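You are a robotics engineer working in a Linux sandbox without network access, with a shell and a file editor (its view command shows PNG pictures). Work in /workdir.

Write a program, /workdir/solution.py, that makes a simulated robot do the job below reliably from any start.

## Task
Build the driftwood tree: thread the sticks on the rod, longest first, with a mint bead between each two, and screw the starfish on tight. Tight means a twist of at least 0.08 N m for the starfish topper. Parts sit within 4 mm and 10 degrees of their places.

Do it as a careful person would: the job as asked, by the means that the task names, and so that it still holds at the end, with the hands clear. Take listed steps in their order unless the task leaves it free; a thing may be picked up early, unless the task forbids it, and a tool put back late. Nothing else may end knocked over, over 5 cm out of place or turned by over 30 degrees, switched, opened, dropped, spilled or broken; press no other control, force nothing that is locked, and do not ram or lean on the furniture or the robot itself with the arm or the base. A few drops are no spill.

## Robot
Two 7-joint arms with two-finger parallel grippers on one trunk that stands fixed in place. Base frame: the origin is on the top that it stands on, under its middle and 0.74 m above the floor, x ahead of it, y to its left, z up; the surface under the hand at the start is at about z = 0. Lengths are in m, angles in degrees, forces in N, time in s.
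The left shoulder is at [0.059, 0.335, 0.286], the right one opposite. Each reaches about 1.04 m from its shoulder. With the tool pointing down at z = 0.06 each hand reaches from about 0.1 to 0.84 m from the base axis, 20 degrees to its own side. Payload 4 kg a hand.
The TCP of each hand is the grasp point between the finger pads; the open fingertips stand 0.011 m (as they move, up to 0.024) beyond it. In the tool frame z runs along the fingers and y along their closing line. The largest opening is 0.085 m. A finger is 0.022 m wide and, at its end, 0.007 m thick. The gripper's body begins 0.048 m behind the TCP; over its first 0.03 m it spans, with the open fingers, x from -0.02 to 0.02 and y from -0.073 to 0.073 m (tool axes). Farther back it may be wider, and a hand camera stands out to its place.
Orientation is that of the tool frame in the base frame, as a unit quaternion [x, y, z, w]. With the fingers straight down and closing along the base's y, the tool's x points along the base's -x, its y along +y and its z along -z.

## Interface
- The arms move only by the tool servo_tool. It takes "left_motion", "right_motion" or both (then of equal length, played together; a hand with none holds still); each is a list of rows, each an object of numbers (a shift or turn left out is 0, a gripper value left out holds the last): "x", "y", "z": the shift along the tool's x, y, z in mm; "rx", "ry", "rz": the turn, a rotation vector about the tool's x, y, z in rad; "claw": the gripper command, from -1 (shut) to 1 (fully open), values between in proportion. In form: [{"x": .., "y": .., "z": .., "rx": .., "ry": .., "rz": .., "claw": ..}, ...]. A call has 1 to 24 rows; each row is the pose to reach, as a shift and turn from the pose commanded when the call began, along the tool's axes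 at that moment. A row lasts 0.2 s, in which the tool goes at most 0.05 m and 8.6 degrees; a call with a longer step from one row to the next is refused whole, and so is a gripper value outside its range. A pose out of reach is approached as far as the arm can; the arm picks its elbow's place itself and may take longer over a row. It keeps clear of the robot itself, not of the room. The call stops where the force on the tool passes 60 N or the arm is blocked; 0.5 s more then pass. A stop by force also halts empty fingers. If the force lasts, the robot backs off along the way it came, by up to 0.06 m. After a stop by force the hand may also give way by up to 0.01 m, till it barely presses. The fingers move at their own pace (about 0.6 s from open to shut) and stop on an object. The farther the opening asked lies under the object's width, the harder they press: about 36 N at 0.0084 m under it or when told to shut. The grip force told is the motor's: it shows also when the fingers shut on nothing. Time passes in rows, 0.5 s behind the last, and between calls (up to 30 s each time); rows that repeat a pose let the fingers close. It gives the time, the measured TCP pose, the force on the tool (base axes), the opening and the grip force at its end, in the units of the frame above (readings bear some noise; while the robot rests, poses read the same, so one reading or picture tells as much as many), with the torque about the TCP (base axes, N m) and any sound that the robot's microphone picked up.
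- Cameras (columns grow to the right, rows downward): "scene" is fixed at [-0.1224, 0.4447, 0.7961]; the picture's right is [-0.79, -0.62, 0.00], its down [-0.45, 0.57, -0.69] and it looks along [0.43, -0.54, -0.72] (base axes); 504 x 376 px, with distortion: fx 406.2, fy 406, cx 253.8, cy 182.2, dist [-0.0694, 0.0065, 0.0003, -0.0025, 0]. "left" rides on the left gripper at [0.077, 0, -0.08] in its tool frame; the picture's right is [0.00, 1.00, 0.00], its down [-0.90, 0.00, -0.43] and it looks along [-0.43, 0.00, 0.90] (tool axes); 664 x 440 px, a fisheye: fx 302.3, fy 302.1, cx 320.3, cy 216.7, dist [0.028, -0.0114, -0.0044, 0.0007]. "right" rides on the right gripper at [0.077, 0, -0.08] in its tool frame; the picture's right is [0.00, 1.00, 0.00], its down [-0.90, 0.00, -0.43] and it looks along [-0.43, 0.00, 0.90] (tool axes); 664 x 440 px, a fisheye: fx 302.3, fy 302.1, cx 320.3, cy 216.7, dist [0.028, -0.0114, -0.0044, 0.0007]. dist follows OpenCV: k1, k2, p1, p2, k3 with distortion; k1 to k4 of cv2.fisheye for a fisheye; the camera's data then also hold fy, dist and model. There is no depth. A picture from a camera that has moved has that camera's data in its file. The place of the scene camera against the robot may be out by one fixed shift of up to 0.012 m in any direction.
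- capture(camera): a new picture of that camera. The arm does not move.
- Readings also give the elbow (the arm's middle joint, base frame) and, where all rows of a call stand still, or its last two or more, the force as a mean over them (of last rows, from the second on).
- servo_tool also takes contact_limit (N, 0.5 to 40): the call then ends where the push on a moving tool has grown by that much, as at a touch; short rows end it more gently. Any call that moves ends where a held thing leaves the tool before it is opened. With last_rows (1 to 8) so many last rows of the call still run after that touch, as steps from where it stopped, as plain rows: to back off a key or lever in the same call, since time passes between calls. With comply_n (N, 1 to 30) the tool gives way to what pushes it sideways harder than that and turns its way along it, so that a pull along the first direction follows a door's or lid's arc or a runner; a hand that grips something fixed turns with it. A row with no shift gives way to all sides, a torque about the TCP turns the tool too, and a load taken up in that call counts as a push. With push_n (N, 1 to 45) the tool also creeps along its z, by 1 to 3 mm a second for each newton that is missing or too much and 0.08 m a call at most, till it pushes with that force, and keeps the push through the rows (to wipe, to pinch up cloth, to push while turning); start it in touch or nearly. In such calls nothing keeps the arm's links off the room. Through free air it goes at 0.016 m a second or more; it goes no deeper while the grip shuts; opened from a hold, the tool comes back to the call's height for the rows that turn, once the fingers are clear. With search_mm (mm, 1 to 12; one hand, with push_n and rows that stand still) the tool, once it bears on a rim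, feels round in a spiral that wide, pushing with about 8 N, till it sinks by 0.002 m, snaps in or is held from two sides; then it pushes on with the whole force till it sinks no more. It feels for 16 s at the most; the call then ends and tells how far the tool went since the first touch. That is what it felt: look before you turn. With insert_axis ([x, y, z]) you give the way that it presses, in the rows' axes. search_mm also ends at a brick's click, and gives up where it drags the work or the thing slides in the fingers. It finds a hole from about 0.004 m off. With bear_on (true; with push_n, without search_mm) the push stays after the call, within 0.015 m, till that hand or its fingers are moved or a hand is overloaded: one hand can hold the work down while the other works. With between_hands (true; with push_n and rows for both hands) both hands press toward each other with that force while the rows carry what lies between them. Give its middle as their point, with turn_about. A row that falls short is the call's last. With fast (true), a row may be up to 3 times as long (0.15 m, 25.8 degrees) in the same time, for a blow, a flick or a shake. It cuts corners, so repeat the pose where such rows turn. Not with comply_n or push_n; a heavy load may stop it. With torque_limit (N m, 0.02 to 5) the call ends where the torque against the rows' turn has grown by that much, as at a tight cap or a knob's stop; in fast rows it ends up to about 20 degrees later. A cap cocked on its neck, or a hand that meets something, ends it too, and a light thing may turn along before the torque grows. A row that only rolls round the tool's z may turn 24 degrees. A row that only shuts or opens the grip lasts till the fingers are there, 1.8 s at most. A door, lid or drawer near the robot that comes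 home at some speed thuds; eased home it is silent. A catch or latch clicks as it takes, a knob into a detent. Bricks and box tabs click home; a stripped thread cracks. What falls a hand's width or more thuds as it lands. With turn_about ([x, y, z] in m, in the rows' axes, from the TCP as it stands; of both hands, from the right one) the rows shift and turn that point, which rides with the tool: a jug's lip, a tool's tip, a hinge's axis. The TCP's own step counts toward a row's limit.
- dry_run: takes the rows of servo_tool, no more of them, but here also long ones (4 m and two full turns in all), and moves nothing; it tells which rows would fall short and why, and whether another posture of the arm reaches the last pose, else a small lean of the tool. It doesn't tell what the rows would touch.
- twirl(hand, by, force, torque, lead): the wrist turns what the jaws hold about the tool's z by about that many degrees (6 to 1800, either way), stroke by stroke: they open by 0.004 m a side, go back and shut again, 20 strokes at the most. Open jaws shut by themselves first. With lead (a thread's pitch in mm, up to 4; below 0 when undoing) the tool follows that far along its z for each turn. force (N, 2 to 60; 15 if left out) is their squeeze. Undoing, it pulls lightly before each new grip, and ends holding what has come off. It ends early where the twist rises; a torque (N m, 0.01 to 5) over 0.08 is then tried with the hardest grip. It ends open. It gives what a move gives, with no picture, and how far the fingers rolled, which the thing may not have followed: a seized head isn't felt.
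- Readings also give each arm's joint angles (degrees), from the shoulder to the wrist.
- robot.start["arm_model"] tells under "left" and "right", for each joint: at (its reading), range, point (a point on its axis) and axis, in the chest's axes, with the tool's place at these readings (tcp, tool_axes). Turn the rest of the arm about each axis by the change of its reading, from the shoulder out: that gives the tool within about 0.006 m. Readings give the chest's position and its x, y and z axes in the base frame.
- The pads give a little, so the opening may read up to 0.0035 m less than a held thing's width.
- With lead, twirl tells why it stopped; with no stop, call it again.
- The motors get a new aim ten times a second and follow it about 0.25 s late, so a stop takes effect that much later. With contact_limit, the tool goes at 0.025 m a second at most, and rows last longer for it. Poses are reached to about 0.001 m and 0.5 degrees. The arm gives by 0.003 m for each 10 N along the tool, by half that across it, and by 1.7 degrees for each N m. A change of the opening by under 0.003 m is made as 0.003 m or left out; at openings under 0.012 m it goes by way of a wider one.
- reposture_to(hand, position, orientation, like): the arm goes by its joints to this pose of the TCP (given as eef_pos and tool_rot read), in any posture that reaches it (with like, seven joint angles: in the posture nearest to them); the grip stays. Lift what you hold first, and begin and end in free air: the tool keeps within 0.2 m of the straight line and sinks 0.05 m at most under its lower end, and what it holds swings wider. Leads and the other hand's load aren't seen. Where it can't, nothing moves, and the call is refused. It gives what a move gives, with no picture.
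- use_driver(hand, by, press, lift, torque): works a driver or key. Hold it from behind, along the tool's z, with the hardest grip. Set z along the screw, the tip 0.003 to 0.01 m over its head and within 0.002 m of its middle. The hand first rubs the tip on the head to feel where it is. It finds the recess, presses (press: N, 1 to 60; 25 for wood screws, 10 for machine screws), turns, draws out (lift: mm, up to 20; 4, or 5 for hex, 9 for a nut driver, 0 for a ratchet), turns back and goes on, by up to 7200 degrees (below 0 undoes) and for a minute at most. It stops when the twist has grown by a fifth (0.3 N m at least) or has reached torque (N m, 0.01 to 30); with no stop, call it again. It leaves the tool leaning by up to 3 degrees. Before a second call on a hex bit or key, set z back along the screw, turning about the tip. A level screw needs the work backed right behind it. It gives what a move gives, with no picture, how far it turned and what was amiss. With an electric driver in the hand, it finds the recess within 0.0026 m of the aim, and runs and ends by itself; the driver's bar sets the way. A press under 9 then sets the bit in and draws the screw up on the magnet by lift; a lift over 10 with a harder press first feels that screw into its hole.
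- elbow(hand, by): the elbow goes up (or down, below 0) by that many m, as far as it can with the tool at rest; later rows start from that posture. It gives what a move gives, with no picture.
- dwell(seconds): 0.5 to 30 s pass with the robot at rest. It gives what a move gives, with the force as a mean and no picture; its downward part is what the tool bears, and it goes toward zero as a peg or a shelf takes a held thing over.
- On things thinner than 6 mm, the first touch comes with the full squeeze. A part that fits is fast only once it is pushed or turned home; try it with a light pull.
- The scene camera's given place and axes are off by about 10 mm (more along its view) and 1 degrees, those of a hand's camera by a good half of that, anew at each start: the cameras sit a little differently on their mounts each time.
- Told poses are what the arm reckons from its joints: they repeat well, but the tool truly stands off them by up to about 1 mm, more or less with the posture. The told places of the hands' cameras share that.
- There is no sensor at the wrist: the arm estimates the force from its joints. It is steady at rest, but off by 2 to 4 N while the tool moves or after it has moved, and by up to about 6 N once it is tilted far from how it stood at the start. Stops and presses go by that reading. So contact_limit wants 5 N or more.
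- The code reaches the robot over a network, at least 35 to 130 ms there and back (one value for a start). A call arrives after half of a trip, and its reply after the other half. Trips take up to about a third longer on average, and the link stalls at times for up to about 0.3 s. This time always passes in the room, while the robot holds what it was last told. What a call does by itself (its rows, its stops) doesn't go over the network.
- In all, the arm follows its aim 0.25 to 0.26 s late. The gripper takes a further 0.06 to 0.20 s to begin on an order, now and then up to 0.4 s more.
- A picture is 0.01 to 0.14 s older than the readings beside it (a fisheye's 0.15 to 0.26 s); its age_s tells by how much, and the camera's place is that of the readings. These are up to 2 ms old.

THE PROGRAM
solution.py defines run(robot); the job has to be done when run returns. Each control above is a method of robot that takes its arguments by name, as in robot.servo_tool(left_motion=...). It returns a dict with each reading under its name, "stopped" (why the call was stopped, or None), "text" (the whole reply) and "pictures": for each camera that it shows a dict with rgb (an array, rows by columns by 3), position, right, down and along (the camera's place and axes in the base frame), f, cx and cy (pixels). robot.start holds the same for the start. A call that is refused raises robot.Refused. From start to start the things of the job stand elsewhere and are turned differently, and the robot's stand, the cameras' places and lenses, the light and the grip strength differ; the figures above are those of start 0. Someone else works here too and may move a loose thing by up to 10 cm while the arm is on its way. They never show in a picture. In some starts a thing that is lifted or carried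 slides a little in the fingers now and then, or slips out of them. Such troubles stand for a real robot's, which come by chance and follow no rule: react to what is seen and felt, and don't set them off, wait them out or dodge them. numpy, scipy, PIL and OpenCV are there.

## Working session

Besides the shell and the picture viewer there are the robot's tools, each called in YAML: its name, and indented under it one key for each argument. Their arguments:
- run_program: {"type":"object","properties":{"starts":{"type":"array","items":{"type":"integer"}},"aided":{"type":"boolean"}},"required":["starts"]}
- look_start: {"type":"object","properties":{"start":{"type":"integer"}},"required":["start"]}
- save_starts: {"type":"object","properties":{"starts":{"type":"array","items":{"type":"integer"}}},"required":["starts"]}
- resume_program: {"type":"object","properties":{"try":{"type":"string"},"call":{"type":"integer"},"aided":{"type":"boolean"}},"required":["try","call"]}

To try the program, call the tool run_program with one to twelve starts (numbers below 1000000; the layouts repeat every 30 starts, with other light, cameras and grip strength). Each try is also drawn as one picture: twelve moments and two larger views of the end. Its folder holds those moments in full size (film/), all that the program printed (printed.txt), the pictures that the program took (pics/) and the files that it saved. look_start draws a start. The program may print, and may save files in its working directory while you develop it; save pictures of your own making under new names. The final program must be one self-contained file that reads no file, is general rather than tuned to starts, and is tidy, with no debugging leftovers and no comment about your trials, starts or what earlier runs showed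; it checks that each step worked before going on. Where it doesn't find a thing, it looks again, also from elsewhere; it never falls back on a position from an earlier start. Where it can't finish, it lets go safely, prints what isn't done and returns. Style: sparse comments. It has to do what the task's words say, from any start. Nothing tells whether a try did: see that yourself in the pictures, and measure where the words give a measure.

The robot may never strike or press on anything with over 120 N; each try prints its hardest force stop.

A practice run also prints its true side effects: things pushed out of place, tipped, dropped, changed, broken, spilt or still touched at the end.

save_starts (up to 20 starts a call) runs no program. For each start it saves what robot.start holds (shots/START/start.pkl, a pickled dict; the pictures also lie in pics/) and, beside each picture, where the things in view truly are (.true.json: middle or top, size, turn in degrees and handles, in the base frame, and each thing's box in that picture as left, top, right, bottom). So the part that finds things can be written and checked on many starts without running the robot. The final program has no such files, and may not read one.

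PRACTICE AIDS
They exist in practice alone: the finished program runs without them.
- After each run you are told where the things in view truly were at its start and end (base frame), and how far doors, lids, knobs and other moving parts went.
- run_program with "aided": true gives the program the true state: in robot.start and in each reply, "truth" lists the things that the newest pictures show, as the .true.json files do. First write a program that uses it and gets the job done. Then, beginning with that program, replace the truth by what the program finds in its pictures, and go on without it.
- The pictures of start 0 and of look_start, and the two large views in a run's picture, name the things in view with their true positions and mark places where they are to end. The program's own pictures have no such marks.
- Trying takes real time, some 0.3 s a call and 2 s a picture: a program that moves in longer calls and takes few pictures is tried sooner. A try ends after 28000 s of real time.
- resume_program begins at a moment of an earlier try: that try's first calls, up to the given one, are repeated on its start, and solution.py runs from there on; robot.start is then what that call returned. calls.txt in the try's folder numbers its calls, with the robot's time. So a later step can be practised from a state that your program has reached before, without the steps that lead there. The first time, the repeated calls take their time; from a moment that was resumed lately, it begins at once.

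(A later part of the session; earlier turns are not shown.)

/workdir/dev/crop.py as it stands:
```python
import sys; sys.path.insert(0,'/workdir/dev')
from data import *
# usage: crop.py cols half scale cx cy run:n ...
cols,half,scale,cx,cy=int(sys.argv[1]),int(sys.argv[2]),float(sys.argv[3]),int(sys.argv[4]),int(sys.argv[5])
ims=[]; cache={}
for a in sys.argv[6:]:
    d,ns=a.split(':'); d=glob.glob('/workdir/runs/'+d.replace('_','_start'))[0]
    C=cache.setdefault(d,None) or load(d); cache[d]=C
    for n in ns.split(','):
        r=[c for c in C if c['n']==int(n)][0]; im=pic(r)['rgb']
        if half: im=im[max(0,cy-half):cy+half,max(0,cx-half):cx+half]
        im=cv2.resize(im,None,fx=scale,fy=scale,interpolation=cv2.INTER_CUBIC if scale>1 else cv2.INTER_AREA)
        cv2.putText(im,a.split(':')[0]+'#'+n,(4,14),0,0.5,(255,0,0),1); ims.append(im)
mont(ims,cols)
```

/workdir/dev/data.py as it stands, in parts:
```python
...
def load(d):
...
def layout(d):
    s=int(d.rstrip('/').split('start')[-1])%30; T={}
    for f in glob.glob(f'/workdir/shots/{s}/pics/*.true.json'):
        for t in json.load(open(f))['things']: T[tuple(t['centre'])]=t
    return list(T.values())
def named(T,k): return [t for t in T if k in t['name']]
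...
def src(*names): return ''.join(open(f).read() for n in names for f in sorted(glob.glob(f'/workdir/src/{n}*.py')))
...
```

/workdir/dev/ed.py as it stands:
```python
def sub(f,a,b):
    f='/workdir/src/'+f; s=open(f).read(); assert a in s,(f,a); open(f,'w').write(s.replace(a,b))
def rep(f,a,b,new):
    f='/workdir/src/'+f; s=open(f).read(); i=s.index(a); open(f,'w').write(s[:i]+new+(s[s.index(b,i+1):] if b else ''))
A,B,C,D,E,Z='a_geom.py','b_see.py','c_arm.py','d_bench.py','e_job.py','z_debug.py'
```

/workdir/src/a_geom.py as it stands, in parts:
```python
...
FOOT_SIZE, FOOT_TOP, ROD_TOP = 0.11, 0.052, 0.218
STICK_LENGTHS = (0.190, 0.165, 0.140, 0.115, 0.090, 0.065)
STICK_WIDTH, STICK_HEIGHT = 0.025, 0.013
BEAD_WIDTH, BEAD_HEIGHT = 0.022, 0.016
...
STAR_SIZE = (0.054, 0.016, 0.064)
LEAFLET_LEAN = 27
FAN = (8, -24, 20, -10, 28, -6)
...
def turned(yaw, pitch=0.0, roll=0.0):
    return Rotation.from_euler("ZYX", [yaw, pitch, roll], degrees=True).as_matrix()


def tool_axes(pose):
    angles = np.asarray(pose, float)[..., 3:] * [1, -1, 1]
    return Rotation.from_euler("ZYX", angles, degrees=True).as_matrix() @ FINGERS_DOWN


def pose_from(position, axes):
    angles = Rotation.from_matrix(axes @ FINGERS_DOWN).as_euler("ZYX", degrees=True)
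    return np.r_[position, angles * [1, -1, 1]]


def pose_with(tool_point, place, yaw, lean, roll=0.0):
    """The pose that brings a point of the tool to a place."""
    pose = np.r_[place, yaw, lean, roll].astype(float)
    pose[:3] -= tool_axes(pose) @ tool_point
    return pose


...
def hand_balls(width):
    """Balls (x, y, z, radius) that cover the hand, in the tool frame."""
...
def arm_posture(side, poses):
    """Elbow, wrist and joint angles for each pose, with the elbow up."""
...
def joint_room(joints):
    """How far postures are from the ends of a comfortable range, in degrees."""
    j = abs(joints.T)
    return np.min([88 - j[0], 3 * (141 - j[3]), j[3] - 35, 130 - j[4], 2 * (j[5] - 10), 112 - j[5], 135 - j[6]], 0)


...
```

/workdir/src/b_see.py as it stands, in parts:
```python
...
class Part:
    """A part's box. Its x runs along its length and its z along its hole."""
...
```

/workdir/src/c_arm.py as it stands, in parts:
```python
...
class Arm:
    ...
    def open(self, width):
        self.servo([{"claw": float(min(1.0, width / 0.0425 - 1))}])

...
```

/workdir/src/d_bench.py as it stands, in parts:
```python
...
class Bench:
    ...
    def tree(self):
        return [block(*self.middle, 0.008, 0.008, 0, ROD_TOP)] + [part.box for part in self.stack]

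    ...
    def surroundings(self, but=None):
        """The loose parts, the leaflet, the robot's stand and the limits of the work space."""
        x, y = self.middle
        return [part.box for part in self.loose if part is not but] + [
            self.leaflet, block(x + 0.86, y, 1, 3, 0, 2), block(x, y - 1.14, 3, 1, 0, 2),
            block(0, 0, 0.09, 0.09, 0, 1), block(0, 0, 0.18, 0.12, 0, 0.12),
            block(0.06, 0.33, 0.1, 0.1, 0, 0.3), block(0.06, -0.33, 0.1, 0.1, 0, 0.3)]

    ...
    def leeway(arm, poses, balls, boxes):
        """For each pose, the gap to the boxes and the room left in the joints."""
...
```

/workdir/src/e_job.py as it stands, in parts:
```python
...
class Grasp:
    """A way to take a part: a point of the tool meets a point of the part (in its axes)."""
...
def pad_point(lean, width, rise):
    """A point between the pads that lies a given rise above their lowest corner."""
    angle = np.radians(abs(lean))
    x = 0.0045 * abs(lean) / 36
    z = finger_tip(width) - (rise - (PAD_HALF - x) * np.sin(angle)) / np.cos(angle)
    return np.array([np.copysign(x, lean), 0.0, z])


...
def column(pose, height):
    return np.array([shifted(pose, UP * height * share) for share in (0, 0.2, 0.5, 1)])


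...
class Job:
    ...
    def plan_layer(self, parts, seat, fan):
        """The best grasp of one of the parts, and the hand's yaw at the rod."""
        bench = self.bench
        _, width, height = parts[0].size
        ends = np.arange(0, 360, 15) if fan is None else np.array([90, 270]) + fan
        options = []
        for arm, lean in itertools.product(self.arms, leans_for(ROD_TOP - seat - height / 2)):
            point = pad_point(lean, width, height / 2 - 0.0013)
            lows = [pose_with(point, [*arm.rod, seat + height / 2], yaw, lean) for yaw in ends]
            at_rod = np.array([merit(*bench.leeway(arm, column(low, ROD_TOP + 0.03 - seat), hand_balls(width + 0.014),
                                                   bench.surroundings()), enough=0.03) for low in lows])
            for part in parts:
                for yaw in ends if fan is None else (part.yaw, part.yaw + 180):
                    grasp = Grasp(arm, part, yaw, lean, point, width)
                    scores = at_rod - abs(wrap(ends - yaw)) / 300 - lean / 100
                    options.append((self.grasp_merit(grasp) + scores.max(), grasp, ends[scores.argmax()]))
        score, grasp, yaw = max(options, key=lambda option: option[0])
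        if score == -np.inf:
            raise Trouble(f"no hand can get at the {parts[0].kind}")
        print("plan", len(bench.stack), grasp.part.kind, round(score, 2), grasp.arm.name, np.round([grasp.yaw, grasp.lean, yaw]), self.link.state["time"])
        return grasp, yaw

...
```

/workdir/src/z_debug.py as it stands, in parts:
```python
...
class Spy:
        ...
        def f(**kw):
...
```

View /workdir/view/a.png

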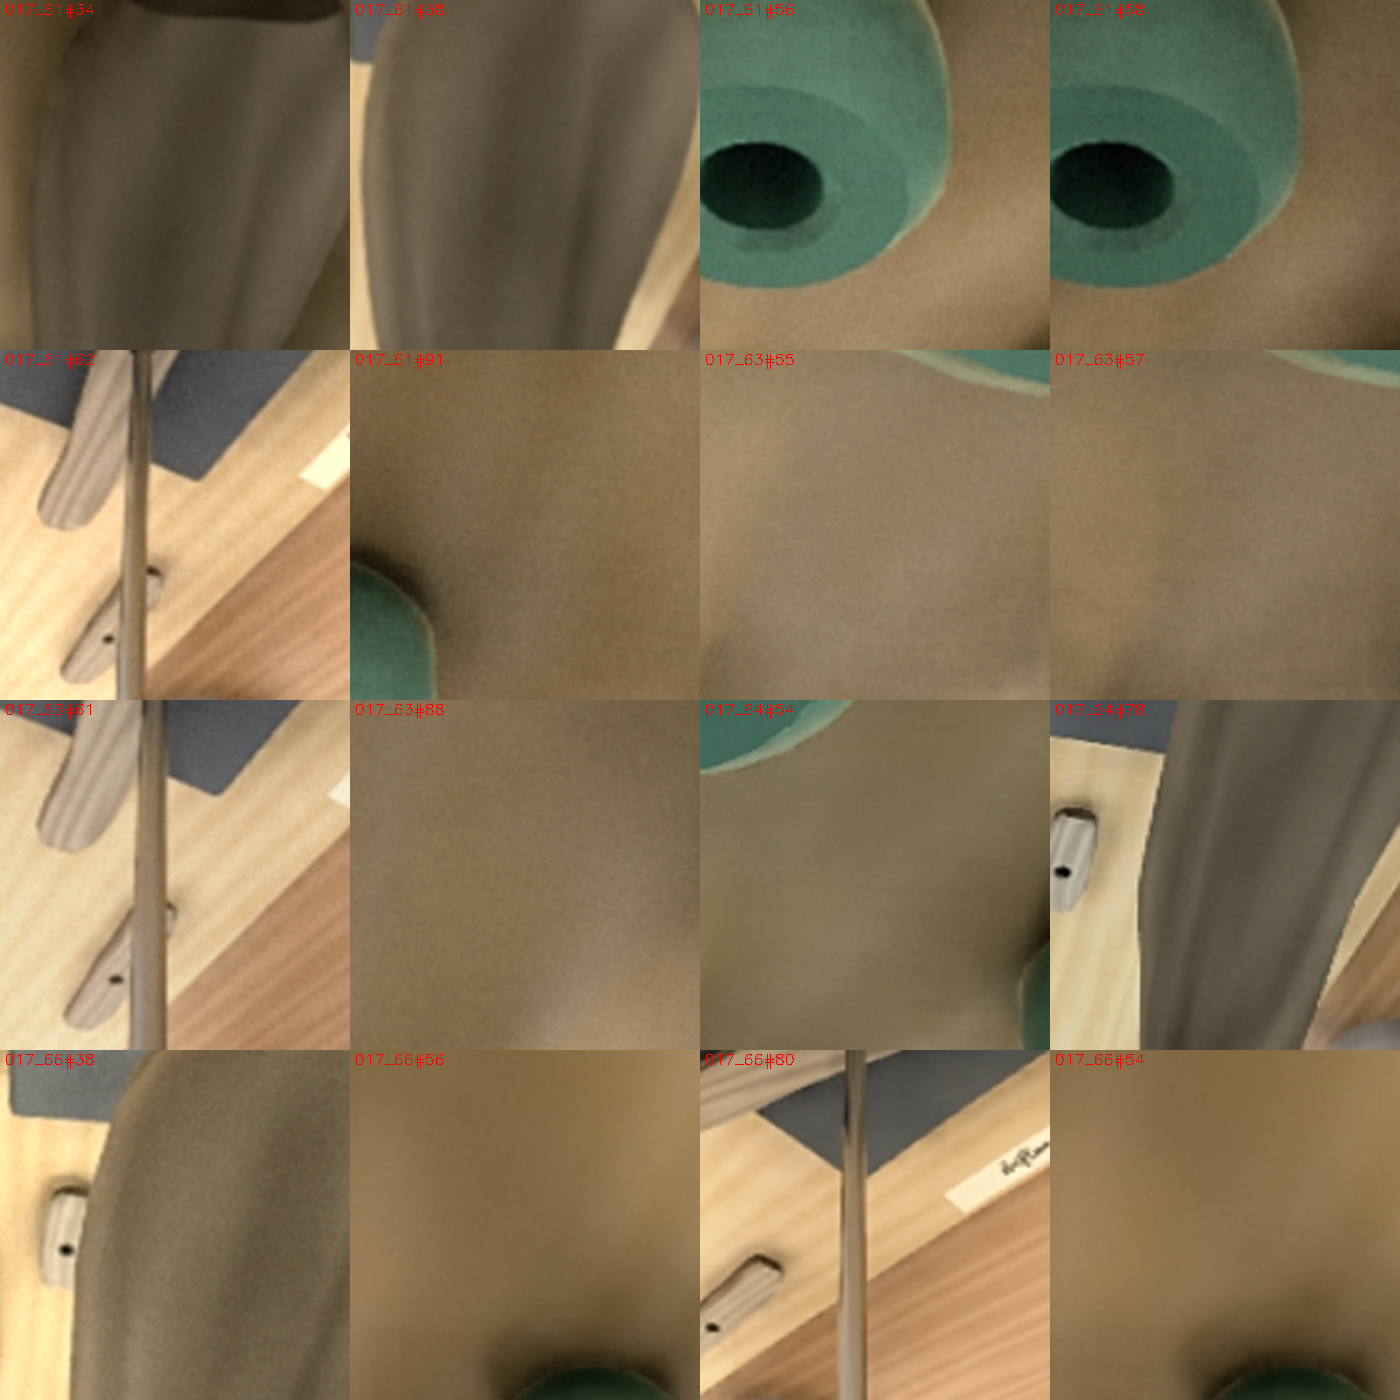

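```bash
cd /workdir && python3 dev/crop.py 4 55 2.4 322 125 017_61:34 >/dev/null; python3 dev/crop.py 2 0 0.8 0 0 017_61:58,62 017_63:57 017_66:80
```

```text
(no output)
```

View /workdir/view/a.png

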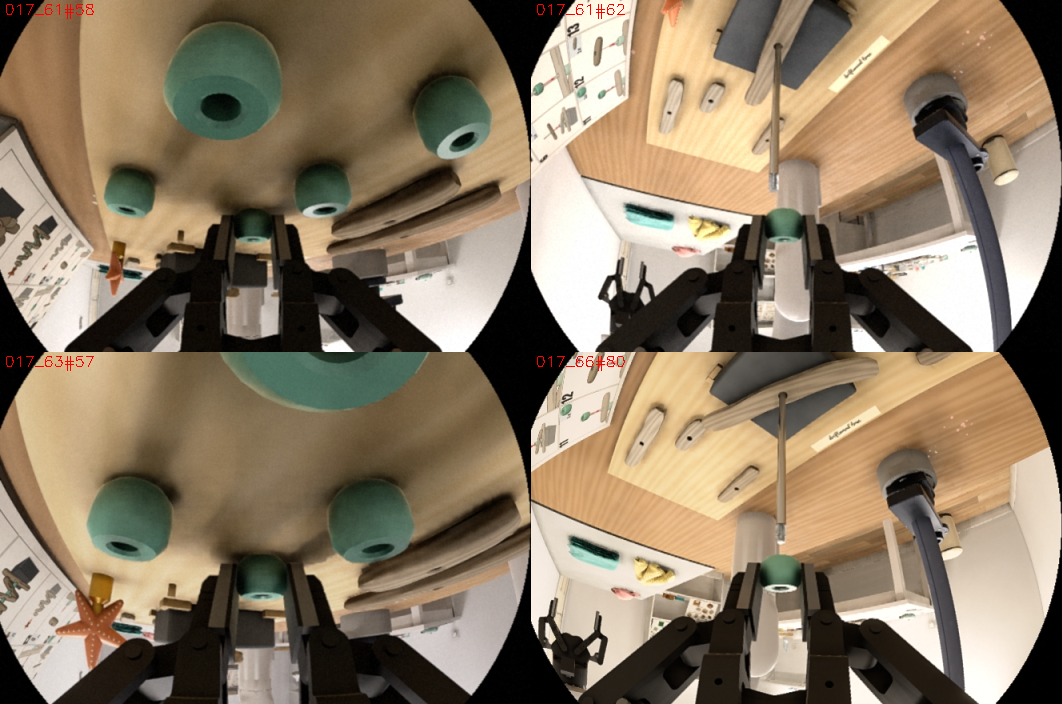

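```bash
cd /workdir && python3 dev/crop.py 4 55 2.8 316 265 017_61:38,58,62,95 017_63:55,57,61,88 017_64:54,74 017_66:80,56
```

```text
(no output)
```

View /workdir/view/a.png

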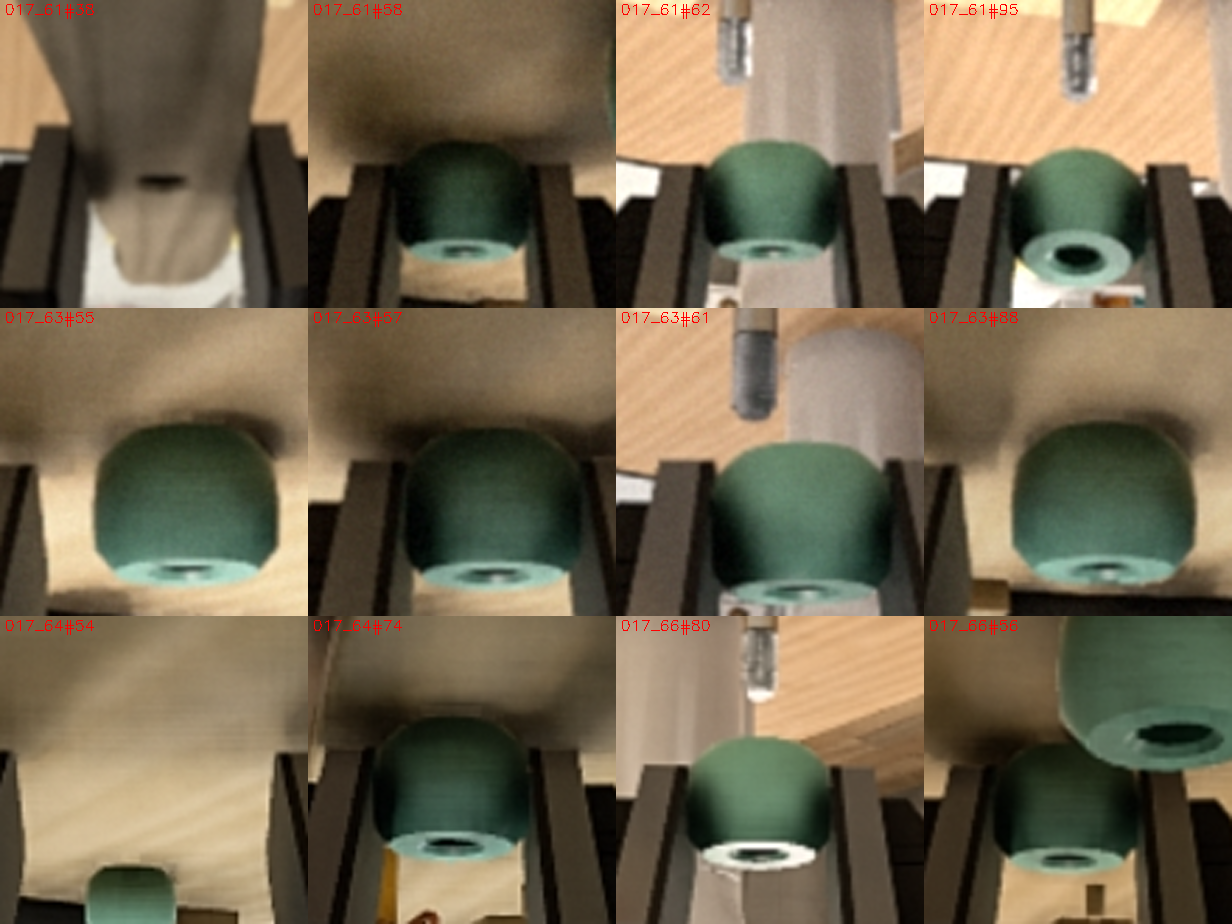

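```bash
cd /workdir && cat > dev/inhand.py <<'E'
import pickle,sys,numpy as np
exec(open('/workdir/src/a_geom.py').read())
np.set_printoptions(suppress=True,linewidth=220,precision=1)
L=pickle.load(open(sys.argv[1]+'/log.pkl','rb')); a,b=int(sys.argv[2]),int(sys.argv[3])
for l in L:
    if not a<=l['n']<=b or 'left_eef_pos' not in l: continue
    for h in('left','right'):
        if l[h+'_gripper_force']<3: continue
        p=pose_from(l[h+'_eef_pos'],Rotation.from_quat(l[h+'_tool_rot']).as_matrix())
        for t in l.get('truth',[]):
            if np.linalg.norm(t['centre']-p[:3])<0.04:
                print(l['n'],'/'.join(l['where'][-5:-2]),h[0],l['time'],t['name'][:10],'tool',(t['centre']-p[:3])@tool_axes(p)*1000,'fwd/lat/up',(t['centre']-p[:3])@turned(p[3])*1000,'tilt',t['tilt'],'w',l[h+'_width'],'G',l[h+'_gripper_force'],'z',t['centre'][2])
E
python3 dev/inhand.py runs/017_start61 30 103; python3 dev/inhand.py runs/017_start63 30 66; python3 - <<'E'
import json,glob
print([ (round(json.load(open(f))['f'])) for f in sorted(glob.glob('/workdir/runs/01[67]*/pics/000_right.json'))])
print(json.load(open('/workdir/runs/017_start63/pics/000_right.json')))
E
```

```text
33 add_layer/pick/shut l 65.5 driftwood  tool [ 3.7 -0.1 21.8] fwd/lat/up [  9.8  -0.3 -19.8] tilt 0 w 0.0239 G 28.8 z 0.019
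35 pick/line/follow l 67.6 driftwood  tool [ 3.4  0.5 22. ] fwd/lat/up [ 10.3   0.6 -19.8] tilt 1 w 0.0239 G 28.3 z 0.09
36 add_layer/travel/follow l 71.8 driftwood  tool [ 7.   0.6 21.7] fwd/lat/up [  7.    0.3 -21.7] tilt 0 w 0.0239 G 28.9 z 0.248
37 add_layer/line/follow l 72.7 driftwood  tool [ 7.2  0.4 21.7] fwd/lat/up [  6.8   0.2 -21.8] tilt 0 w 0.0239 G 28.9 z 0.235
39 add_layer/line/follow l 74.6 driftwood  tool [ 6.9  0.8 22.4] fwd/lat/up [  7.5   0.5 -22.2] tilt 0 w 0.0239 G 29.2 z 0.228
40 add_layer/line/follow l 76.9 driftwood  tool [ 6.6  0.  22. ] fwd/lat/up [  7.6  -0.2 -21.7] tilt 0 w 0.0239 G 28.7 z 0.225
42 run/insist/add_layer l 88.8 driftwood  tool [ 7.4  0.2 21.7] fwd/lat/up [  6.7   0.1 -21.9] tilt 0 w 0.0239 G 28.8 z 0.155
43 add_layer/line/follow l 93.1 driftwood  tool [ 6.6  0.3 22.1] fwd/lat/up [  7.6   0.1 -21.8] tilt 0 w 0.0239 G 28.7 z 0.064
43 add_layer/line/follow l 93.1 slate tree tool [-22.5   0.1 -19.8] fwd/lat/up [ 6.6  0.2 29.2] tilt 0 w 0.0239 G 28.7 z 0.115
44 add_layer/line/follow l 94.6 driftwood  tool [ 7.3  0.2 21.8] fwd/lat/up [  6.9  -0.  -21.9] tilt 0 w 0.0239 G 28.4 z 0.059
44 add_layer/line/follow l 94.6 slate tree tool [-25.6  -0.2 -23.6] fwd/lat/up [ 6.9 -0.  34.1] tilt 0 w 0.0239 G 28.4 z 0.115
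57 add_layer/pick/shut r 118.5 mint barre tool [ 2.3  0.1 21.6] fwd/lat/up [ 10.9   0.1 -18.8] tilt 0 w 0.0217 G 29.3 z 0.02
59 pick/line/follow r 120.7 mint barre tool [ 2.3  0.4 21.7] fwd/lat/up [ 10.8   0.3 -18.9] tilt 1 w 0.0217 G 28.7 z 0.09
60 add_layer/travel/follow r 123.9 mint barre tool [ 3.2  0.3 21.8] fwd/lat/up [ 10.4   0.2 -19.4] tilt 0 w 0.0217 G 28.7 z 0.253
61 add_layer/line/follow r 124.9 mint barre tool [ 3.2  0.6 21.5] fwd/lat/up [ 10.1   0.5 -19.2] tilt 0 w 0.0217 G 28.9 z 0.239
63 add_layer/line/follow r 126.8 mint barre tool [ 2.8  0.5 21.7] fwd/lat/up [ 10.6   0.4 -19.2] tilt 0 w 0.0217 G 29.2 z 0.23
64 add_layer/line/follow r 129.3 mint barre tool [ 3.   0.8 21.3] fwd/lat/up [ 10.2   0.8 -19. ] tilt 0 w 0.0217 G 28.8 z 0.226
66 run/insist/add_layer r 147.0 mint barre tool [ 3.1  0.6 21.4] fwd/lat/up [ 10.3   0.4 -19. ] tilt 1 w 0.0217 G 28.7 z 0.22
67 add_layer/line/follow r 148.1 mint barre tool [ 2.5  0.8 21.4] fwd/lat/up [ 10.7   0.9 -18.7] tilt 0 w 0.0217 G 29.5 z 0.251
68 put_down/travel/follow r 151.6 mint barre tool [ 2.6  0.5 21.1] fwd/lat/up [ 10.3   0.5 -18.6] tilt 1 w 0.0217 G 29.1 z 0.081
69 put_down/line/follow r 152.8 mint barre tool [ 3.1  0.4 21.2] fwd/lat/up [ 10.2   0.3 -18.8] tilt 1 w 0.0217 G 28.9 z 0.037
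70 put_down/line/follow r 155.6 mint barre tool [ 2.   0.9 20.9] fwd/lat/up [ 10.9   0.9 -18. ] tilt 0 w 0.0217 G 28.6 z 0.027
90 add_layer/pick/shut r 191.3 mint barre tool [ 0.8  0.4 20.2] fwd/lat/up [ 11.3   0.4 -16.8] tilt 20 w 0.0224 G 29.2 z 0.022
92 pick/line/follow r 193.5 mint barre tool [ 1.1  0.1 20.1] fwd/lat/up [ 10.9   0.1 -16.9] tilt 20 w 0.0224 G 28.3 z 0.092
93 add_layer/travel/follow r 196.5 mint barre tool [ 1.   0.4 20.4] fwd/lat/up [ 11.2   0.3 -17.1] tilt 20 w 0.0224 G 29.1 z 0.251
94 add_layer/line/follow r 197.4 mint barre tool [ 1.5  0.7 20.3] fwd/lat/up [ 10.6   0.8 -17.3] tilt 19 w 0.0224 G 29.3 z 0.238
96 add_layer/line/follow r 199.4 mint barre tool [ 1.7  0.2 19.8] fwd/lat/up [ 10.3   0.1 -17. ] tilt 20 w 0.0224 G 28.8 z 0.229
97 add_layer/line/follow r 201.3 mint barre tool [ 1.2  0.  19.1] fwd/lat/up [ 10.3  -0.1 -16.1] tilt 16 w 0.0224 G 28.9 z 0.228
99 run/insist/add_layer r 212.4 mint barre tool [-0.2  0.4 19.8] fwd/lat/up [ 11.9   0.4 -15.8] tilt 1 w 0.0217 G 29.1 z 0.162
100 add_layer/line/follow r 216.4 driftwood  tool [10.7 -0.8 35.3] fwd/lat/up [ 12.1  -0.9 -34.9] tilt 0 w 0.0217 G 29.0 z 0.059
100 add_layer/line/follow r 216.4 mint barre tool [ 0.1  0.3 19.5] fwd/lat/up [ 11.4   0.3 -15.9] tilt 1 w 0.0217 G 29.0 z 0.078
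100 add_layer/line/follow r 216.4 slate tree tool [-21.4  -0.7 -10.6] fwd/lat/up [11.1 -0.7 21.1] tilt 0 w 0.0217 G 29.0 z 0.115
101 add_layer/line/follow r 217.9 driftwood  tool [ 8.3 -0.3 31.7] fwd/lat/up [ 11.7  -0.2 -30.6] tilt 0 w 0.0217 G 28.4 z 0.059
101 add_layer/line/follow r 217.9 mint barre tool [-0.6  0.7 19.7] fwd/lat/up [ 12.    0.8 -15.6] tilt 1 w 0.0217 G 28.4 z 0.074
101 add_layer/line/follow r 217.9 slate tree tool [-23.5   0.1 -14.4] fwd/lat/up [10.7  0.1 25.4] tilt 0 w 0.0217 G 28.4 z 0.115
37 add_layer/pick/shut r 80.6 driftwood  tool [ 5.   0.3 21.6] fwd/lat/up [  8.6   0.4 -20.4] tilt 0 w 0.0239 G 39.3 z 0.019
39 pick/line/follow r 82.8 driftwood  tool [ 5.4  0.8 22. ] fwd/lat/up [  8.6   0.6 -21. ] tilt 1 w 0.0239 G 39.3 z 0.088
40 add_layer/travel/follow r 87.0 driftwood  tool [ 7.2  0.4 21.6] fwd/lat/up [  7.    0.4 -21.7] tilt 1 w 0.0239 G 40.3 z 0.247
41 add_layer/line/follow r 88.0 driftwood  tool [ 6.7  0.5 22.3] fwd/lat/up [  7.7   0.7 -22. ] tilt 2 w 0.0239 G 40.1 z 0.233
43 add_layer/line/follow r 89.7 driftwood  tool [ 7.   0.4 22.1] fwd/lat/up [  7.4   0.6 -22. ] tilt 2 w 0.0239 G 39.7 z 0.227
44 add_layer/line/follow r 92.7 driftwood  tool [ 7.2  0.2 21.9] fwd/lat/up [  7.1   0.2 -21.9] tilt 1 w 0.0239 G 40.4 z 0.216
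45 add_layer/line/follow r 99.5 driftwood  tool [ 7.   0.5 21.5] fwd/lat/up [  7.    0.5 -21.5] tilt 2 w 0.0239 G 39.5 z 0.062
45 add_layer/line/follow r 99.5 slate tree tool [-25.1   0.4 -20.7] fwd/lat/up [ 8.   0.4 31.5] tilt 0 w 0.0239 G 39.5 z 0.115
46 add_layer/line/follow r 101.1 driftwood  tool [ 6.   0.5 21.5] fwd/lat/up [  7.9   0.5 -20.9] tilt 0 w 0.0239 G 40.0 z 0.059
46 add_layer/line/follow r 101.1 slate tree tool [-27.2   0.5 -23.6] fwd/lat/up [ 7.9  0.5 35.1] tilt 0 w 0.0239 G 40.0 z 0.115
56 add_layer/pick/shut r 114.3 mint barre tool [ 2.8 -0.4 21.1] fwd/lat/up [ 10.   -0.5 -18.8] tilt 0 w 0.0216 G 39.6 z 0.02
58 pick/line/follow r 116.5 mint barre tool [ 3.  -0.  21.1] fwd/lat/up [ 10.    0.1 -18.8] tilt 1 w 0.0216 G 39.9 z 0.09
59 add_layer/travel/follow r 119.7 mint barre tool [ 3.1  0.6 18.3] fwd/lat/up [  8.4   0.5 -16.6] tilt 1 w 0.0216 G 39.4 z 0.246
60 add_layer/line/follow r 120.7 mint barre tool [ 2.7  0.5 17.8] fwd/lat/up [  8.2   0.4 -16. ] tilt 0 w 0.0216 G 39.4 z 0.233
62 add_layer/line/follow r 122.0 mint barre tool [ 2.6  0.6 17.7] fwd/lat/up [  8.3   0.6 -15.8] tilt 1 w 0.0216 G 40.0 z 0.231
63 add_layer/line/follow r 124.4 mint barre tool [ 2.9  0.6 18.5] fwd/lat/up [  8.5   0.6 -16.7] tilt 0 w 0.0216 G 40.1 z 0.226
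65 run/insist/add_layer r 140.5 mint barre tool [ 3.4  0.7 18.4] fwd/lat/up [  8.1   0.5 -16.9] tilt 1 w 0.0216 G 39.4 z 0.219
66 add_layer/line/follow r 141.5 mint barre tool [ 2.7  0.5 18.2] fwd/lat/up [  8.4   0.5 -16.4] tilt 0 w 0.0216 G 39.9 z 0.259
[302, 302, 302, 302, 302, 302, 302, 302, 302, 302, 302, 302, 302, 302]
{'position': [0.381, -0.2924, 0.4399], 'right': [-0.0011, 1.0, -0.0003], 'down': [0.9016, 0.0012, 0.4325], 'along': [0.4325, 0.0002, -0.9016], 'f': 302.3, 'cx': 320.3, 'cy': 216.7, 'fy': 302.1, 'dist': [0.028, -0.0114, -0.0044, 0.0007], 'model': 'fisheye', 'age_s': 0.199}
```

```bash
cd /workdir && cat > dev/p1.py <<'E'
import sys; sys.path.insert(0,'/workdir/dev')
from data import *
exec(src('a','b','c','d','e'))
def mkjob(s):
    T=layout('start%d'%s)
    st=pickle.load(open(f'/workdir/shots/{s%30}/start.pkl','rb'))
    class R: start=st
    job=Job(R); b=job.bench
    b.middle=np.array(named(T,'foot')[0]['centre'][:2])
    for a in job.arms: a.rod=b.middle.copy()
    lf=named(T,'leaflet')[0]
    axes=turned(lf['yaw']+90,LEAFLET_LEAN)
    foot=np.array(lf['centre'])-axes@[0.002,0,0.149]
    b.leaflet=(foot+axes@[0.02,0,0.15],axes,(0.04,lf['size'][0]+0.03,0.3))
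    for t in T:
        c=np.array(t['centre'])
        if 'stick' in t['name']: b.loose.append(Part('stick',c-[0,0,0.0005],turned(t['yaw']),(min(STICK_LENGTHS,key=lambda l:abs(l-t['size'][0])),STICK_WIDTH,STICK_HEIGHT)))
        if 'bead' in t['name']: b.loose.append(Part('bead',c,np.eye(3),(BEAD_WIDTH,BEAD_WIDTH,BEAD_HEIGHT)))
        if 'starfish' in t['name']: b.loose.append(Part('starfish',c,turned(t['yaw']),STAR_SIZE))
    return job,T
if __name__=='__main__':
    job,T=mkjob(1); b=job.bench
    print(b.middle,b.leaflet)
    p=[p for p in b.loose if p.size[0]==0.165][0]
    for arm in job.arms:
        for yaw in (p.yaw,p.yaw+180):
            g=Grasp(arm,p,yaw,36,pad_point(36,0.025,0.0052),0.025)
            col=column(g.pose,0.07)
            print(arm.name,round(yaw),b.leeway(arm,col,hand_balls(0.039),b.foot()+b.tree()+b.surroundings(but=p)),arm_posture(arm.side,col)[2][0])
        for yaw in (66,246):
            low=pose_with(g.tool_point,[*arm.rod,0.0875],yaw,36); col=column(low,0.167)
            print(' rod',arm.name,yaw,b.leeway(arm,col,hand_balls(0.039),b.surroundings()),arm_posture(arm.side,col)[2][[0,-1]])
E
python3 dev/p1.py; python3 - <<'E'
import pickle
s=pickle.load(open('/workdir/shots/1/start.pkl','rb'))
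for h in ('left','right'): print(h,[j['range'] for j in s['arm_model'][h]['joints']] if 'joints' in s['arm_model'][h] else s['arm_model'][h])
E
```

```text
[0.27 0.03] (array([0.55, 0.04, 0.13]), array([[ 0.89,  0.  ,  0.45],
       [ 0.  ,  1.  ,  0.  ],
       [-0.45,  0.  ,  0.89]]), (0.04, 0.44999999999999996, 0.3))
left -92 (array([0.01, 0.02, 0.03, 0.05]), array([-15.35, -12.29,  -6.38,   8.5 ])) [  67.58   42.42    0.    125.35 -145.35   25.31  -11.82]
left 88 (array([0.  , 0.01, 0.01, 0.01]), array([ -8.7 ,  -8.85,  -9.43, -11.47])) [ 80.33  78.51   0.    26.3    7.29 110.47  12.05]
 rod left 66 (array([0.04, 0.03, 0.04, 0.04]), array([13.34, 13.34, 13.34, 13.34])) [[74.66 42.71  0.   96.15 23.08 71.92 26.02]
 [74.66 29.17  0.   84.85 21.96 94.92 35.54]]
 rod left 246 (array([0.06, 0.09, 0.12, 0.18]), array([30.26, 35.32, 46.06, 49.1 ])) [[ 23.69  29.07   0.   130.91 -64.53  40.62 -31.72]
 [ 23.69   7.23   0.   117.26 -41.32  62.9  -67.79]]
right -92 (array([0.01, 0.02, 0.03, 0.05]), array([19.69, 19.69, 19.69, 19.69])) [ 68.31  42.84   0.   123.25  15.15  49.29   6.13]
right 88 (array([0.01, 0.02, 0.02, 0.02]), array([-82.63, -81.69, -78.12, -68.05])) [ -20.94   59.49    0.    168.54 -130.45   46.93   74.29]
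 rod right 66 (array([0.08, 0.09, 0.12, 0.12]), array([-35.49, -27.79,  -6.52, -18.3 ])) [[  54.91   24.61    0.    146.   -165.49   26.84   -3.99]
 [  54.91   -4.22    0.    129.2   -18.8    20.54 -153.3 ]]
 rod right 246 (array([0.06, 0.09, 0.1 , 0.1 ]), array([19.15, 15.22,  8.83, -3.22])) [[ 61.88  54.56   0.    68.51   2.43  92.85   3.46]
 [ 61.88  44.96   0.    55.72   2.68 115.22   4.48]]
left {'at': [-5.63, 11.29, -28.35, 99.93, 5.67, 70.22, 155.8], 'range': [[-175.0, 175.0], [-126.0, 126.0], [-175.0, 175.0], [2.0, 145.0], [-175.0, 175.0], [-117.0, 117.0], [-175.0, 175.0]], 'point': [[0.06, 0.33, -0.1283], [0.0595, 0.3353, 0.0], [0.0998, 0.3457, 0.2063], [0.1384, 0.3439, 0.4133], [0.3149, 0.2577, 0.3432], [0.4057, 0.2167, 0.3073], [0.4056, 0.2166, 0.1399]], 'axis': [[0.0, 0.0, -1.0], [-0.0981, 0.9952, 0.0], [0.1948, 0.0192, 0.9807], [0.3771, 0.9215, -0.0929], [0.8583, -0.3855, -0.3388], [0.4097, 0.9122, 0.0], [-0.0004, 0.0002, -1.0]], 'slides': [False, False, False, False, False, False, False], 'tcp': [0.4055, 0.2166, -0.0022], 'tool_axes': [[-1.0, -0.0002, 0.0004], [-0.0002, 1.0, 0.0002], [-0.0004, 0.0002, -1.0]]}
right {'at': [-0.57, 20.3, -39.83, 82.21, 12.96, 82.11, 140.74], 'range': [[-175.0, 175.0], [-126.0, 126.0], [-175.0, 175.0], [2.0, 145.0], [-175.0, 175.0], [-117.0, 117.0], [-175.0, 175.0]], 'point': [[0.06, -0.33, -0.1283], [0.0599, -0.3354, 0.0], [0.1329, -0.3425, 0.1974], [0.202, -0.3383, 0.3961], [0.3581, -0.2027, 0.369], [0.4393, -0.1361, 0.3545], [0.4392, -0.1359, 0.187]], 'axis': [[0.0, 0.0, 1.0], [0.01, 1.0, 0.0], [-0.3469, 0.0035, -0.9379], [-0.593, 0.7739, 0.2222], [-0.767, -0.6269, 0.1368], [-0.6329, 0.7742, 0.0001], [-0.0003, -0.0004, 1.0]], 'slides': [False, False, False, False, False, False, False], 'tcp': [0.4392, -0.1359, 0.045], 'tool_axes':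 [[-1.0, 0.0, -0.0003], [0.0, 1.0, 0.0004], [0.0003, 0.0004, -1.0]]}
```

```bash
cd /workdir && python3 - <<'E'
import sys; sys.path.insert(0,'dev')
from ed import *
sub(A,"130 - j[4], 2 * (j[5] - 10), 112 - j[5]","155 - j[4], 2 * (j[5] - 10), 114 - j[5]")
sub(E,"column(low, ROD_TOP + 0.03 - seat)","column(low, ROD_TOP + 0.02 - seat)")
E
cat > dev/p2.py <<'E'
from p1 import *
import io,contextlib
for s in range(30):
    job,T=mkjob(s); b=job.bench; out=[]
    for k in range(11):
        level,is_bead=divmod(k,2); seat=FOOT_TOP+sum(p.size[2] for p in b.stack)
        parts=[p for p in b.loose if p.size[0]==(BEAD_WIDTH if is_bead else STICK_LENGTHS[level])]
        if not parts: out.append('unseen'); p=Part('x',0,0,(BEAD_WIDTH,BEAD_WIDTH,BEAD_HEIGHT) if is_bead else (STICK_LENGTHS[level],.025,.013))
        else:
          try:
            with contextlib.redirect_stdout(io.StringIO()) as f: g,yaw=job.plan_layer(parts,seat,None if is_bead else FAN[level])
            out.append('%s%d/%d>%d(%s)'%(g.arm.name[0],g.yaw%360,g.lean,yaw,f.getvalue().split()[3])); p=g.part
          except Trouble: out.append('NONE'); p=parts[0]
          b.loose.remove(p)
        b.stack.append(replace(p,centre=np.r_[b.middle,seat+p.size[2]/2],axes=turned(90+FAN[level])))
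    print(s,b.middle,' '.join(out))
E
cd dev && python3 p2.py
```

```text
0 [ 0.27 -0.02] l92/36>98(3.44) r120/36>120(6.14) r268/36>246(4.75) r90/36>120(6.04) l267/26>110(5.21) r105/26>105(6.24) l93/26>80(5.28) r225/26>180(4.86) l94/12>118(5.01) r105/40>105(5.67) r267/12>264(5.79)
1 [0.27 0.03] l92/36>98(4.63) r120/36>120(6.14) l268/36>246(4.45) r120/36>120(6.14) l267/26>110(5.45) r150/26>150(6.24) l93/26>80(4.74) r105/26>105(6.24) l94/12>118(5.43) r120/12>120(6.38) r267/12>264(5.7)
2 [0.27 0.08] l92/36>98(4.49) r150/36>150(6.14) l268/36>246(4.19) r105/36>105(6.14) l252/26>110(5.66) r105/26>105(6.24) NONE r105/40>105(6.1) r274/12>298(4.64) r135/12>135(6.38) r267/12>264(5.09)
3 [ 0.32 -0.02] r92/36>98(4.62) r120/36>120(6.14) r268/36>246(4.7) r150/36>150(6.14) l267/36>290(5.31) r90/26>90(6.24) l93/26>80(5.4) r90/26>90(6.24) r274/12>298(5.6) r120/12>120(6.38) l267/26>264(6.12)
4 [0.27 0.03] l92/36>98(4.63) r120/36>120(6.14) l268/36>246(4.45) r105/36>105(6.14) l267/26>110(5.45) r135/26>135(6.24) l93/26>80(4.74) r105/36>105(6.14) l94/12>118(5.43) r135/12>135(6.38) r267/12>264(5.7)
5 [0.27 0.03] l92/36>98(4.63) r120/36>120(6.14) l268/36>246(4.45) r120/36>120(6.14) l267/26>110(5.45) r150/26>150(6.24) l93/26>80(4.74) r105/26>105(6.24) l94/12>118(5.43) r120/12>120(6.38) r267/12>264(5.7)
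6 [0.27 0.03] l92/36>98(4.42) r105/36>105(6.14) l268/36>246(4.45) r120/36>120(6.14) l267/26>110(5.45) r120/26>120(6.24) l93/26>80(4.74) r105/26>105(6.24) l94/12>118(5.43) r120/12>120(6.38) r267/12>264(5.7)
7 [0.27 0.03] l92/36>98(4.63) r150/36>150(6.14) l268/36>246(4.45) r120/36>120(6.14) l105/26>110(5.96) r150/26>150(6.24) l93/26>80(4.74) r105/26>105(6.24) r259/12>298(5.8) r135/12>135(6.38) r267/12>264(5.7)
8 [0.32 0.03] l92/36>98(4.56) r105/36>105(6.14) l268/36>246(4.74) r150/36>150(6.14) l265/26>110(5.37) r105/26>105(6.24) l93/26>80(5.44) r105/26>105(6.24) r274/12>298(6.22) r120/12>120(6.38) l267/40>264(6.02)
9 [ 0.27 -0.02] l92/36>98(4.13) r120/36>120(6.14) r268/36>246(4.75) r120/36>120(6.1) l267/26>110(5.21) r105/26>105(6.24) l93/26>80(5.28) r165/26>165(6.24) l94/12>118(5.01) r120/12>120(6.38) r267/12>264(5.79)
10 [0.27 0.03] l92/36>98(4.63) r165/36>165(6.14) l268/36>246(4.45) r120/36>120(6.14) l267/26>110(5.45) r150/26>150(6.24) l78/26>80(5.47) r105/26>105(6.24) l94/12>118(5.43) r120/12>120(6.38) r267/12>264(5.7)
11 [ 0.27 -0.07] r272/36>278(4.46) r120/36>120(6.14) l251/36>246(4.21) r150/36>150(6.01) l267/26>110(5.04) r135/26>135(6.24) l93/26>80(4.97) r270/26>270(6.23) r94/40>118(5.2) r105/12>105(6.38) r267/12>264(5.87)
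12 [ 0.37 -0.07] l272/36>278(5.3) r90/36>90(6.14) r268/36>246(4.78) r120/36>120(6.14) l267/40>290(5.69) r120/26>120(6.24) r273/26>260(5.19) r90/26>90(6.24) r94/26>118(6.16) r105/12>105(6.38) l267/26>264(6.23)
13 [ 0.27 -0.02] NONE r135/36>135(6.14) r268/36>246(4.75) r120/36>120(6.14) l267/26>110(5.21) r105/26>105(6.24) l93/26>80(5.28) r105/36>105(6.14) l94/12>118(4.88) r225/12>225(6.38) r267/12>264(5.79)
14 [0.37 0.03] l272/36>278(5.61) r120/36>120(6.14) l268/36>246(4.96) r105/36>105(6.14) l267/36>290(5.59) r150/26>150(6.24) l93/26>80(5.56) r90/26>90(6.24) r274/12>298(6.3) r120/12>120(6.38) l267/26>264(6.23)
15 [0.27 0.03] l92/36>98(4.63) r120/36>120(6.14) NONE r165/36>165(6.14) l267/26>110(5.45) r180/26>180(6.24) NONE r105/26>105(6.24) l94/12>118(5.43) r90/26>105(5.94) r267/12>264(5.7)
16 [0.27 0.08] l92/36>98(4.49) r135/36>135(6.14) l268/36>246(4.19) r120/36>120(6.14) l267/26>110(5.61) r135/26>135(6.19) NONE r255/26>165(5.94) r274/12>298(6.0) r135/12>135(6.38) r267/12>264(5.09)
17 [0.32 0.03] l92/36>98(4.56) r120/36>120(6.14) l268/36>246(4.74) r90/36>90(6.14) l267/26>110(5.37) r105/26>105(6.24) l93/26>80(5.44) r180/26>165(6.19) r274/12>298(6.22) r120/12>120(6.38) l267/40>264(6.02)
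18 [0.27 0.03] l92/36>98(4.63) r120/36>120(6.14) l268/36>246(4.45) r135/36>135(6.14) l90/26>110(4.47) r120/26>120(6.24) l93/26>80(4.74) r135/26>135(6.24) r254/12>298(5.79) r135/12>135(6.38) r267/12>264(5.7)
19 [ 0.27 -0.07] r272/36>278(4.46) r105/36>120(6.04) l268/36>246(4.18) r165/36>165(6.14) l267/26>110(5.04) r120/26>120(6.24) l93/26>80(4.97) r105/26>105(6.24) r94/40>118(5.2) r180/12>180(6.38) r267/12>264(5.87)
20 [0.32 0.03] l92/36>98(4.56) r120/36>120(6.14) l268/36>246(4.74) r105/36>105(6.14) l267/26>110(5.37) r150/26>150(6.24) l61/36>80(5.09) r105/26>105(6.24) r274/12>298(6.22) r120/12>120(6.38) r290/12>264(5.73)
21 [0.27 0.03] l92/36>98(3.68) r120/36>120(6.14) r271/36>246(4.75) r120/36>120(6.14) l267/26>110(5.45) r150/26>150(6.24) l93/26>80(4.74) r105/26>105(6.24) l94/12>118(5.43) r120/12>120(6.38) r267/12>264(5.7)
22 [0.32 0.08] l92/36>98(4.77) r105/36>105(6.14) l268/36>246(4.87) r150/36>150(6.14) l267/26>110(5.53) r105/26>105(6.24) NONE r105/26>105(6.24) r274/12>298(6.25) r120/12>120(6.38) l267/36>264(6.13)
23 [0.27 0.08] l92/36>98(4.49) r120/36>120(6.14) l268/36>246(4.19) r120/36>120(6.14) l267/26>110(5.61) r150/26>150(6.24) NONE r105/26>105(6.24) r274/12>298(6.0) r135/12>135(6.38) r267/12>264(5.09)
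24 [ 0.32 -0.02] r92/36>98(4.62) r105/36>105(6.14) r268/36>246(4.7) r105/36>105(6.14) l267/36>290(5.31) r150/26>150(6.24) l93/26>80(5.4) r90/26>90(6.24) r274/12>298(5.6) r120/12>120(6.38) l267/26>264(6.12)
25 [0.27 0.03] l92/36>98(4.63) r120/36>120(6.14) l268/36>246(4.45) r120/36>120(6.14) l108/26>110(5.97) r150/26>150(6.24) NONE r105/26>105(6.24) l94/12>118(5.43) r120/12>120(6.38) r267/12>264(5.7)
26 [0.32 0.03] l92/36>98(4.56) r120/36>120(6.14) l268/36>246(4.74) r90/36>90(6.14) l91/26>110(5.83) r135/26>135(6.24) l93/26>80(5.44) r105/26>105(6.24) r274/12>298(6.22) r120/12>120(6.38) l267/40>264(6.02)
27 [0.37 0.13] l272/36>278(5.48) r105/36>105(6.14) l88/36>66(5.09) r135/36>135(6.14) l267/26>290(5.87) r150/26>150(6.24) l273/40>260(5.77) r105/26>105(6.24) r94/26>118(6.16) r120/12>120(6.38) l267/12>264(6.37)
28 [0.27 0.03] l92/36>98(3.96) r105/36>105(6.14) l268/36>246(4.45) r120/36>120(6.14) l267/26>110(5.45) r150/26>150(6.24) l93/26>80(4.74) r105/26>105(6.24) l94/12>118(5.43) r120/12>120(6.38) r267/12>264(5.7)
29 [0.27 0.08] l92/36>98(4.49) r120/36>120(6.14) l268/36>246(4.19) r105/36>105(6.14) l267/26>110(5.61) r150/26>150(6.24) NONE r105/26>105(6.24) r274/12>298(6.0) r135/12>135(6.38) r267/12>264(5.09)
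```

```bash
cd /workdir/dev && cat > p3.py <<'E'
from p1 import *
np.set_printoptions(precision=0)
for s,L,lean in ((2,.115,26),(22,.115,26),(13,.19,36),(15,.165,36),(15,.115,26),(25,.115,26)):
    job,T=mkjob(s); b=job.bench
    b.loose=[p for p in b.loose if p.kind!='stick' or p.size[0]<=L]
    p=[p for p in b.loose if p.size[0]==L][0]
    print('==',s,p.centre*1000,round(p.yaw),[(q.kind[:3],int(q.size[0]*1000),(q.centre[:2]*1000).astype(int).tolist(),round(q.yaw)) for q in b.loose if q is not p and np.linalg.norm(q.centre-p.centre)<0.13])
    for arm in job.arms:
        for yaw in (p.yaw,p.yaw+180):
            g=Grasp(arm,p,yaw,lean,pad_point(lean,0.025,0.0052),0.025)
            col=column(g.pose,0.07); gaps,rooms=b.leeway(arm,col,hand_balls(0.039),b.foot()+b.tree()+b.surroundings(but=p))
            print(' ',arm.name,round(yaw),gaps*1000,rooms,arm_posture(arm.side,col)[2][0],arm_posture(arm.side,col)[2][-1])
E
python3 p3.py
```

```text
== 2 [183. 280.  18.] -87 [('sti', 65, [301, 230], -93)]
  left -87 [1. 1. 1. 1.] [-66. -64. -59. -48.] [ -39.   41.    0.  163. -110.   22.   59.] [-39.  12.   0. 157. -41.  33. -16.]
  left 93 [23. 23. 23. 23.] [-17. -16. -13.  -6.] [ 56.  35.   0. 147.  33.  25.  -2.] [ 56.  18.   0. 143.  19.  43.  14.]
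  right -87 [-6. -3.  1.  1.] [-35. -35. -35. -35.] [ 81.  88.   0.   0.   6. 118.  13.] [ 81.  82.   0.   0.   6. 123.  14.]
  right 93 [23. 23. 23. 23.] [ 6.  5. -0. -7.] [  74.   47.    0.   98.  -39.   13. -125.] [  74.   39.    0.   96.  -23.   21. -142.]
== 22 [240. 262.  18.] -81 [('sti', 65, [351, 230], -93)]
  left -81 [54. 54. 54. 54.] [-50. -48. -44. -36.] [ -25.   37.    0.  158. -105.   26.   34.] [-25.  14.   0. 153. -53.  32. -24.]
  left 99 [22. 36. 37. 37.] [15. 16. 18. 23.] [ 46.  35.   0. 136.  27.  33.   9.] [ 46.  23.   0. 133.  20.  48.  19.]
  right -81 [20. 20. 20. 20.] [-35. -35. -35. -35.] [ 78.  88.   0.   0.  10. 117.  24.] [ 78.  82.   0.   0.  11. 122.  25.]
  right 99 [22. 36. 37. 37.] [19. 22. 21. 15.] [  66.   47.    0.   97.  -46.   20. -106.] [  66.   40.    0.   94.  -32.   27. -120.]
== 13 [251. 151.  18.] 87 [('sti', 140, [359, 185], -93), ('sti', 115, [183, 180], -87), ('sti', 65, [301, 130], -93)]
  left 87 [-10.  -9.  -9.  -9.] [24. 24. 24. 24.] [ 64.  45.   0. 114.  20.  55.  12.] [ 64.  36.   0. 112.  18.  65.  16.]
  left 267 [ 5. 13. 29. 62.] [-35. -35. -33. -28.] [  -3.   44.    0.  153. -106.   37.   27.] [ -3.  23.   0. 150. -75.  37. -10.]
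  right 87 [-10.  -9.  -9.  -9.] [14. 17. 23. 17.] [  58.   42.    0.  127. -141.   27.  -12.] [  58.   31.    0.  125. -117.   19.  -37.]
  right 267 [ 5. 13. 29. 41.] [ 0.  0. -0. -2.] [ 73.  75.   0.  35.   8. 105.  13.] [ 73.  70.   0.  33.   9. 112.  14.]
== 15 [ 173. -171.   18.] -69 [('sti', 90, [248, -205], -86)]
  left -69 [-14.  -2.  -1.   0.] [-8. -7. -4.  5.] [ 82.  42.   0. 130. 163.  28.   4.] [ 82.  30.   0. 128. 150.  15.  18.]
  left 111 [25. 29. 33. 33.] [-1. -1. -1. -3.] [ 75.  75.   0.  34.  -4. 106.  -6.] [ 75.  70.   0.  32.  -4. 113.  -6.]
  right -69 [-14.  -2.  -2.  -3.] [6. 6. 6. 6.] [ 82.  42.   0. 127.  23.  46.   7.] [ 82.  31.   0. 126.  19.  58.  13.]
  right 111 [25. 29. 34. 34.] [-46. -46. -44. -38.] [ -6.  45.   0. 156. -96.  32.  39.] [ -6.  23.   0. 154. -59.  38.  -5.]
== 15 [163. 228.  18.] 55 []
  left 55 [ 5. 21. 28. 28.] [-24. -23. -20. -13.] [ 84.  35.   0. 149.  46.  23.  -6.] [ 84.  17.   0. 145.  26.  41.  17.]
  left 235 [11. 11. 11. 11.] [-43. -42. -38. -30.] [ -4.  36.   0. 155. -75.  21.  26.] [ -4.  15.   0. 151. -35.  37. -18.]
  right 55 [-26. -26. -25. -26.] [1. 1. 1. 1.] [ 87.  43.   0. 107.  64.  15.  87.] [ 87.  35.   0. 105.  39.  22. 113.]
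  right 235 [11. 11. 11. 11.] [ 1.  1. -0. -3.] [ 75.  72.   0.  36.  -9.  97. -19.] [ 75.  68.   0.  32.  -9. 104. -20.]
== 25 [164. 237.  18.] -121 []
  left -121 [8. 8. 8. 8.] [-47. -45. -41. -33.] [ -9.  37.   0. 157. -78.  20.  30.] [ -9.  15.   0. 152. -35.  36. -18.]
  left 59 [13. 23. 23. 23.] [-25. -24. -21. -14.] [ 82.  35.   0. 149.  46.  23.  -7.] [ 82.  17.   0. 146.  25.  41.  17.]
  right -121 [8. 8. 8. 8.] [ -6.  -6.  -7. -10.] [ 76.  75.   0.  29.  -7. 101. -16.] [ 76.  71.   0.  25.  -8. 109. -17.]
  right 59 [-20. -20. -19. -20.] [2. 2. 2. 2.] [ 86.  44.   0. 107.  62.  13.  94.] [ 86.  35.   0. 105.  36.  20. 121.]
```

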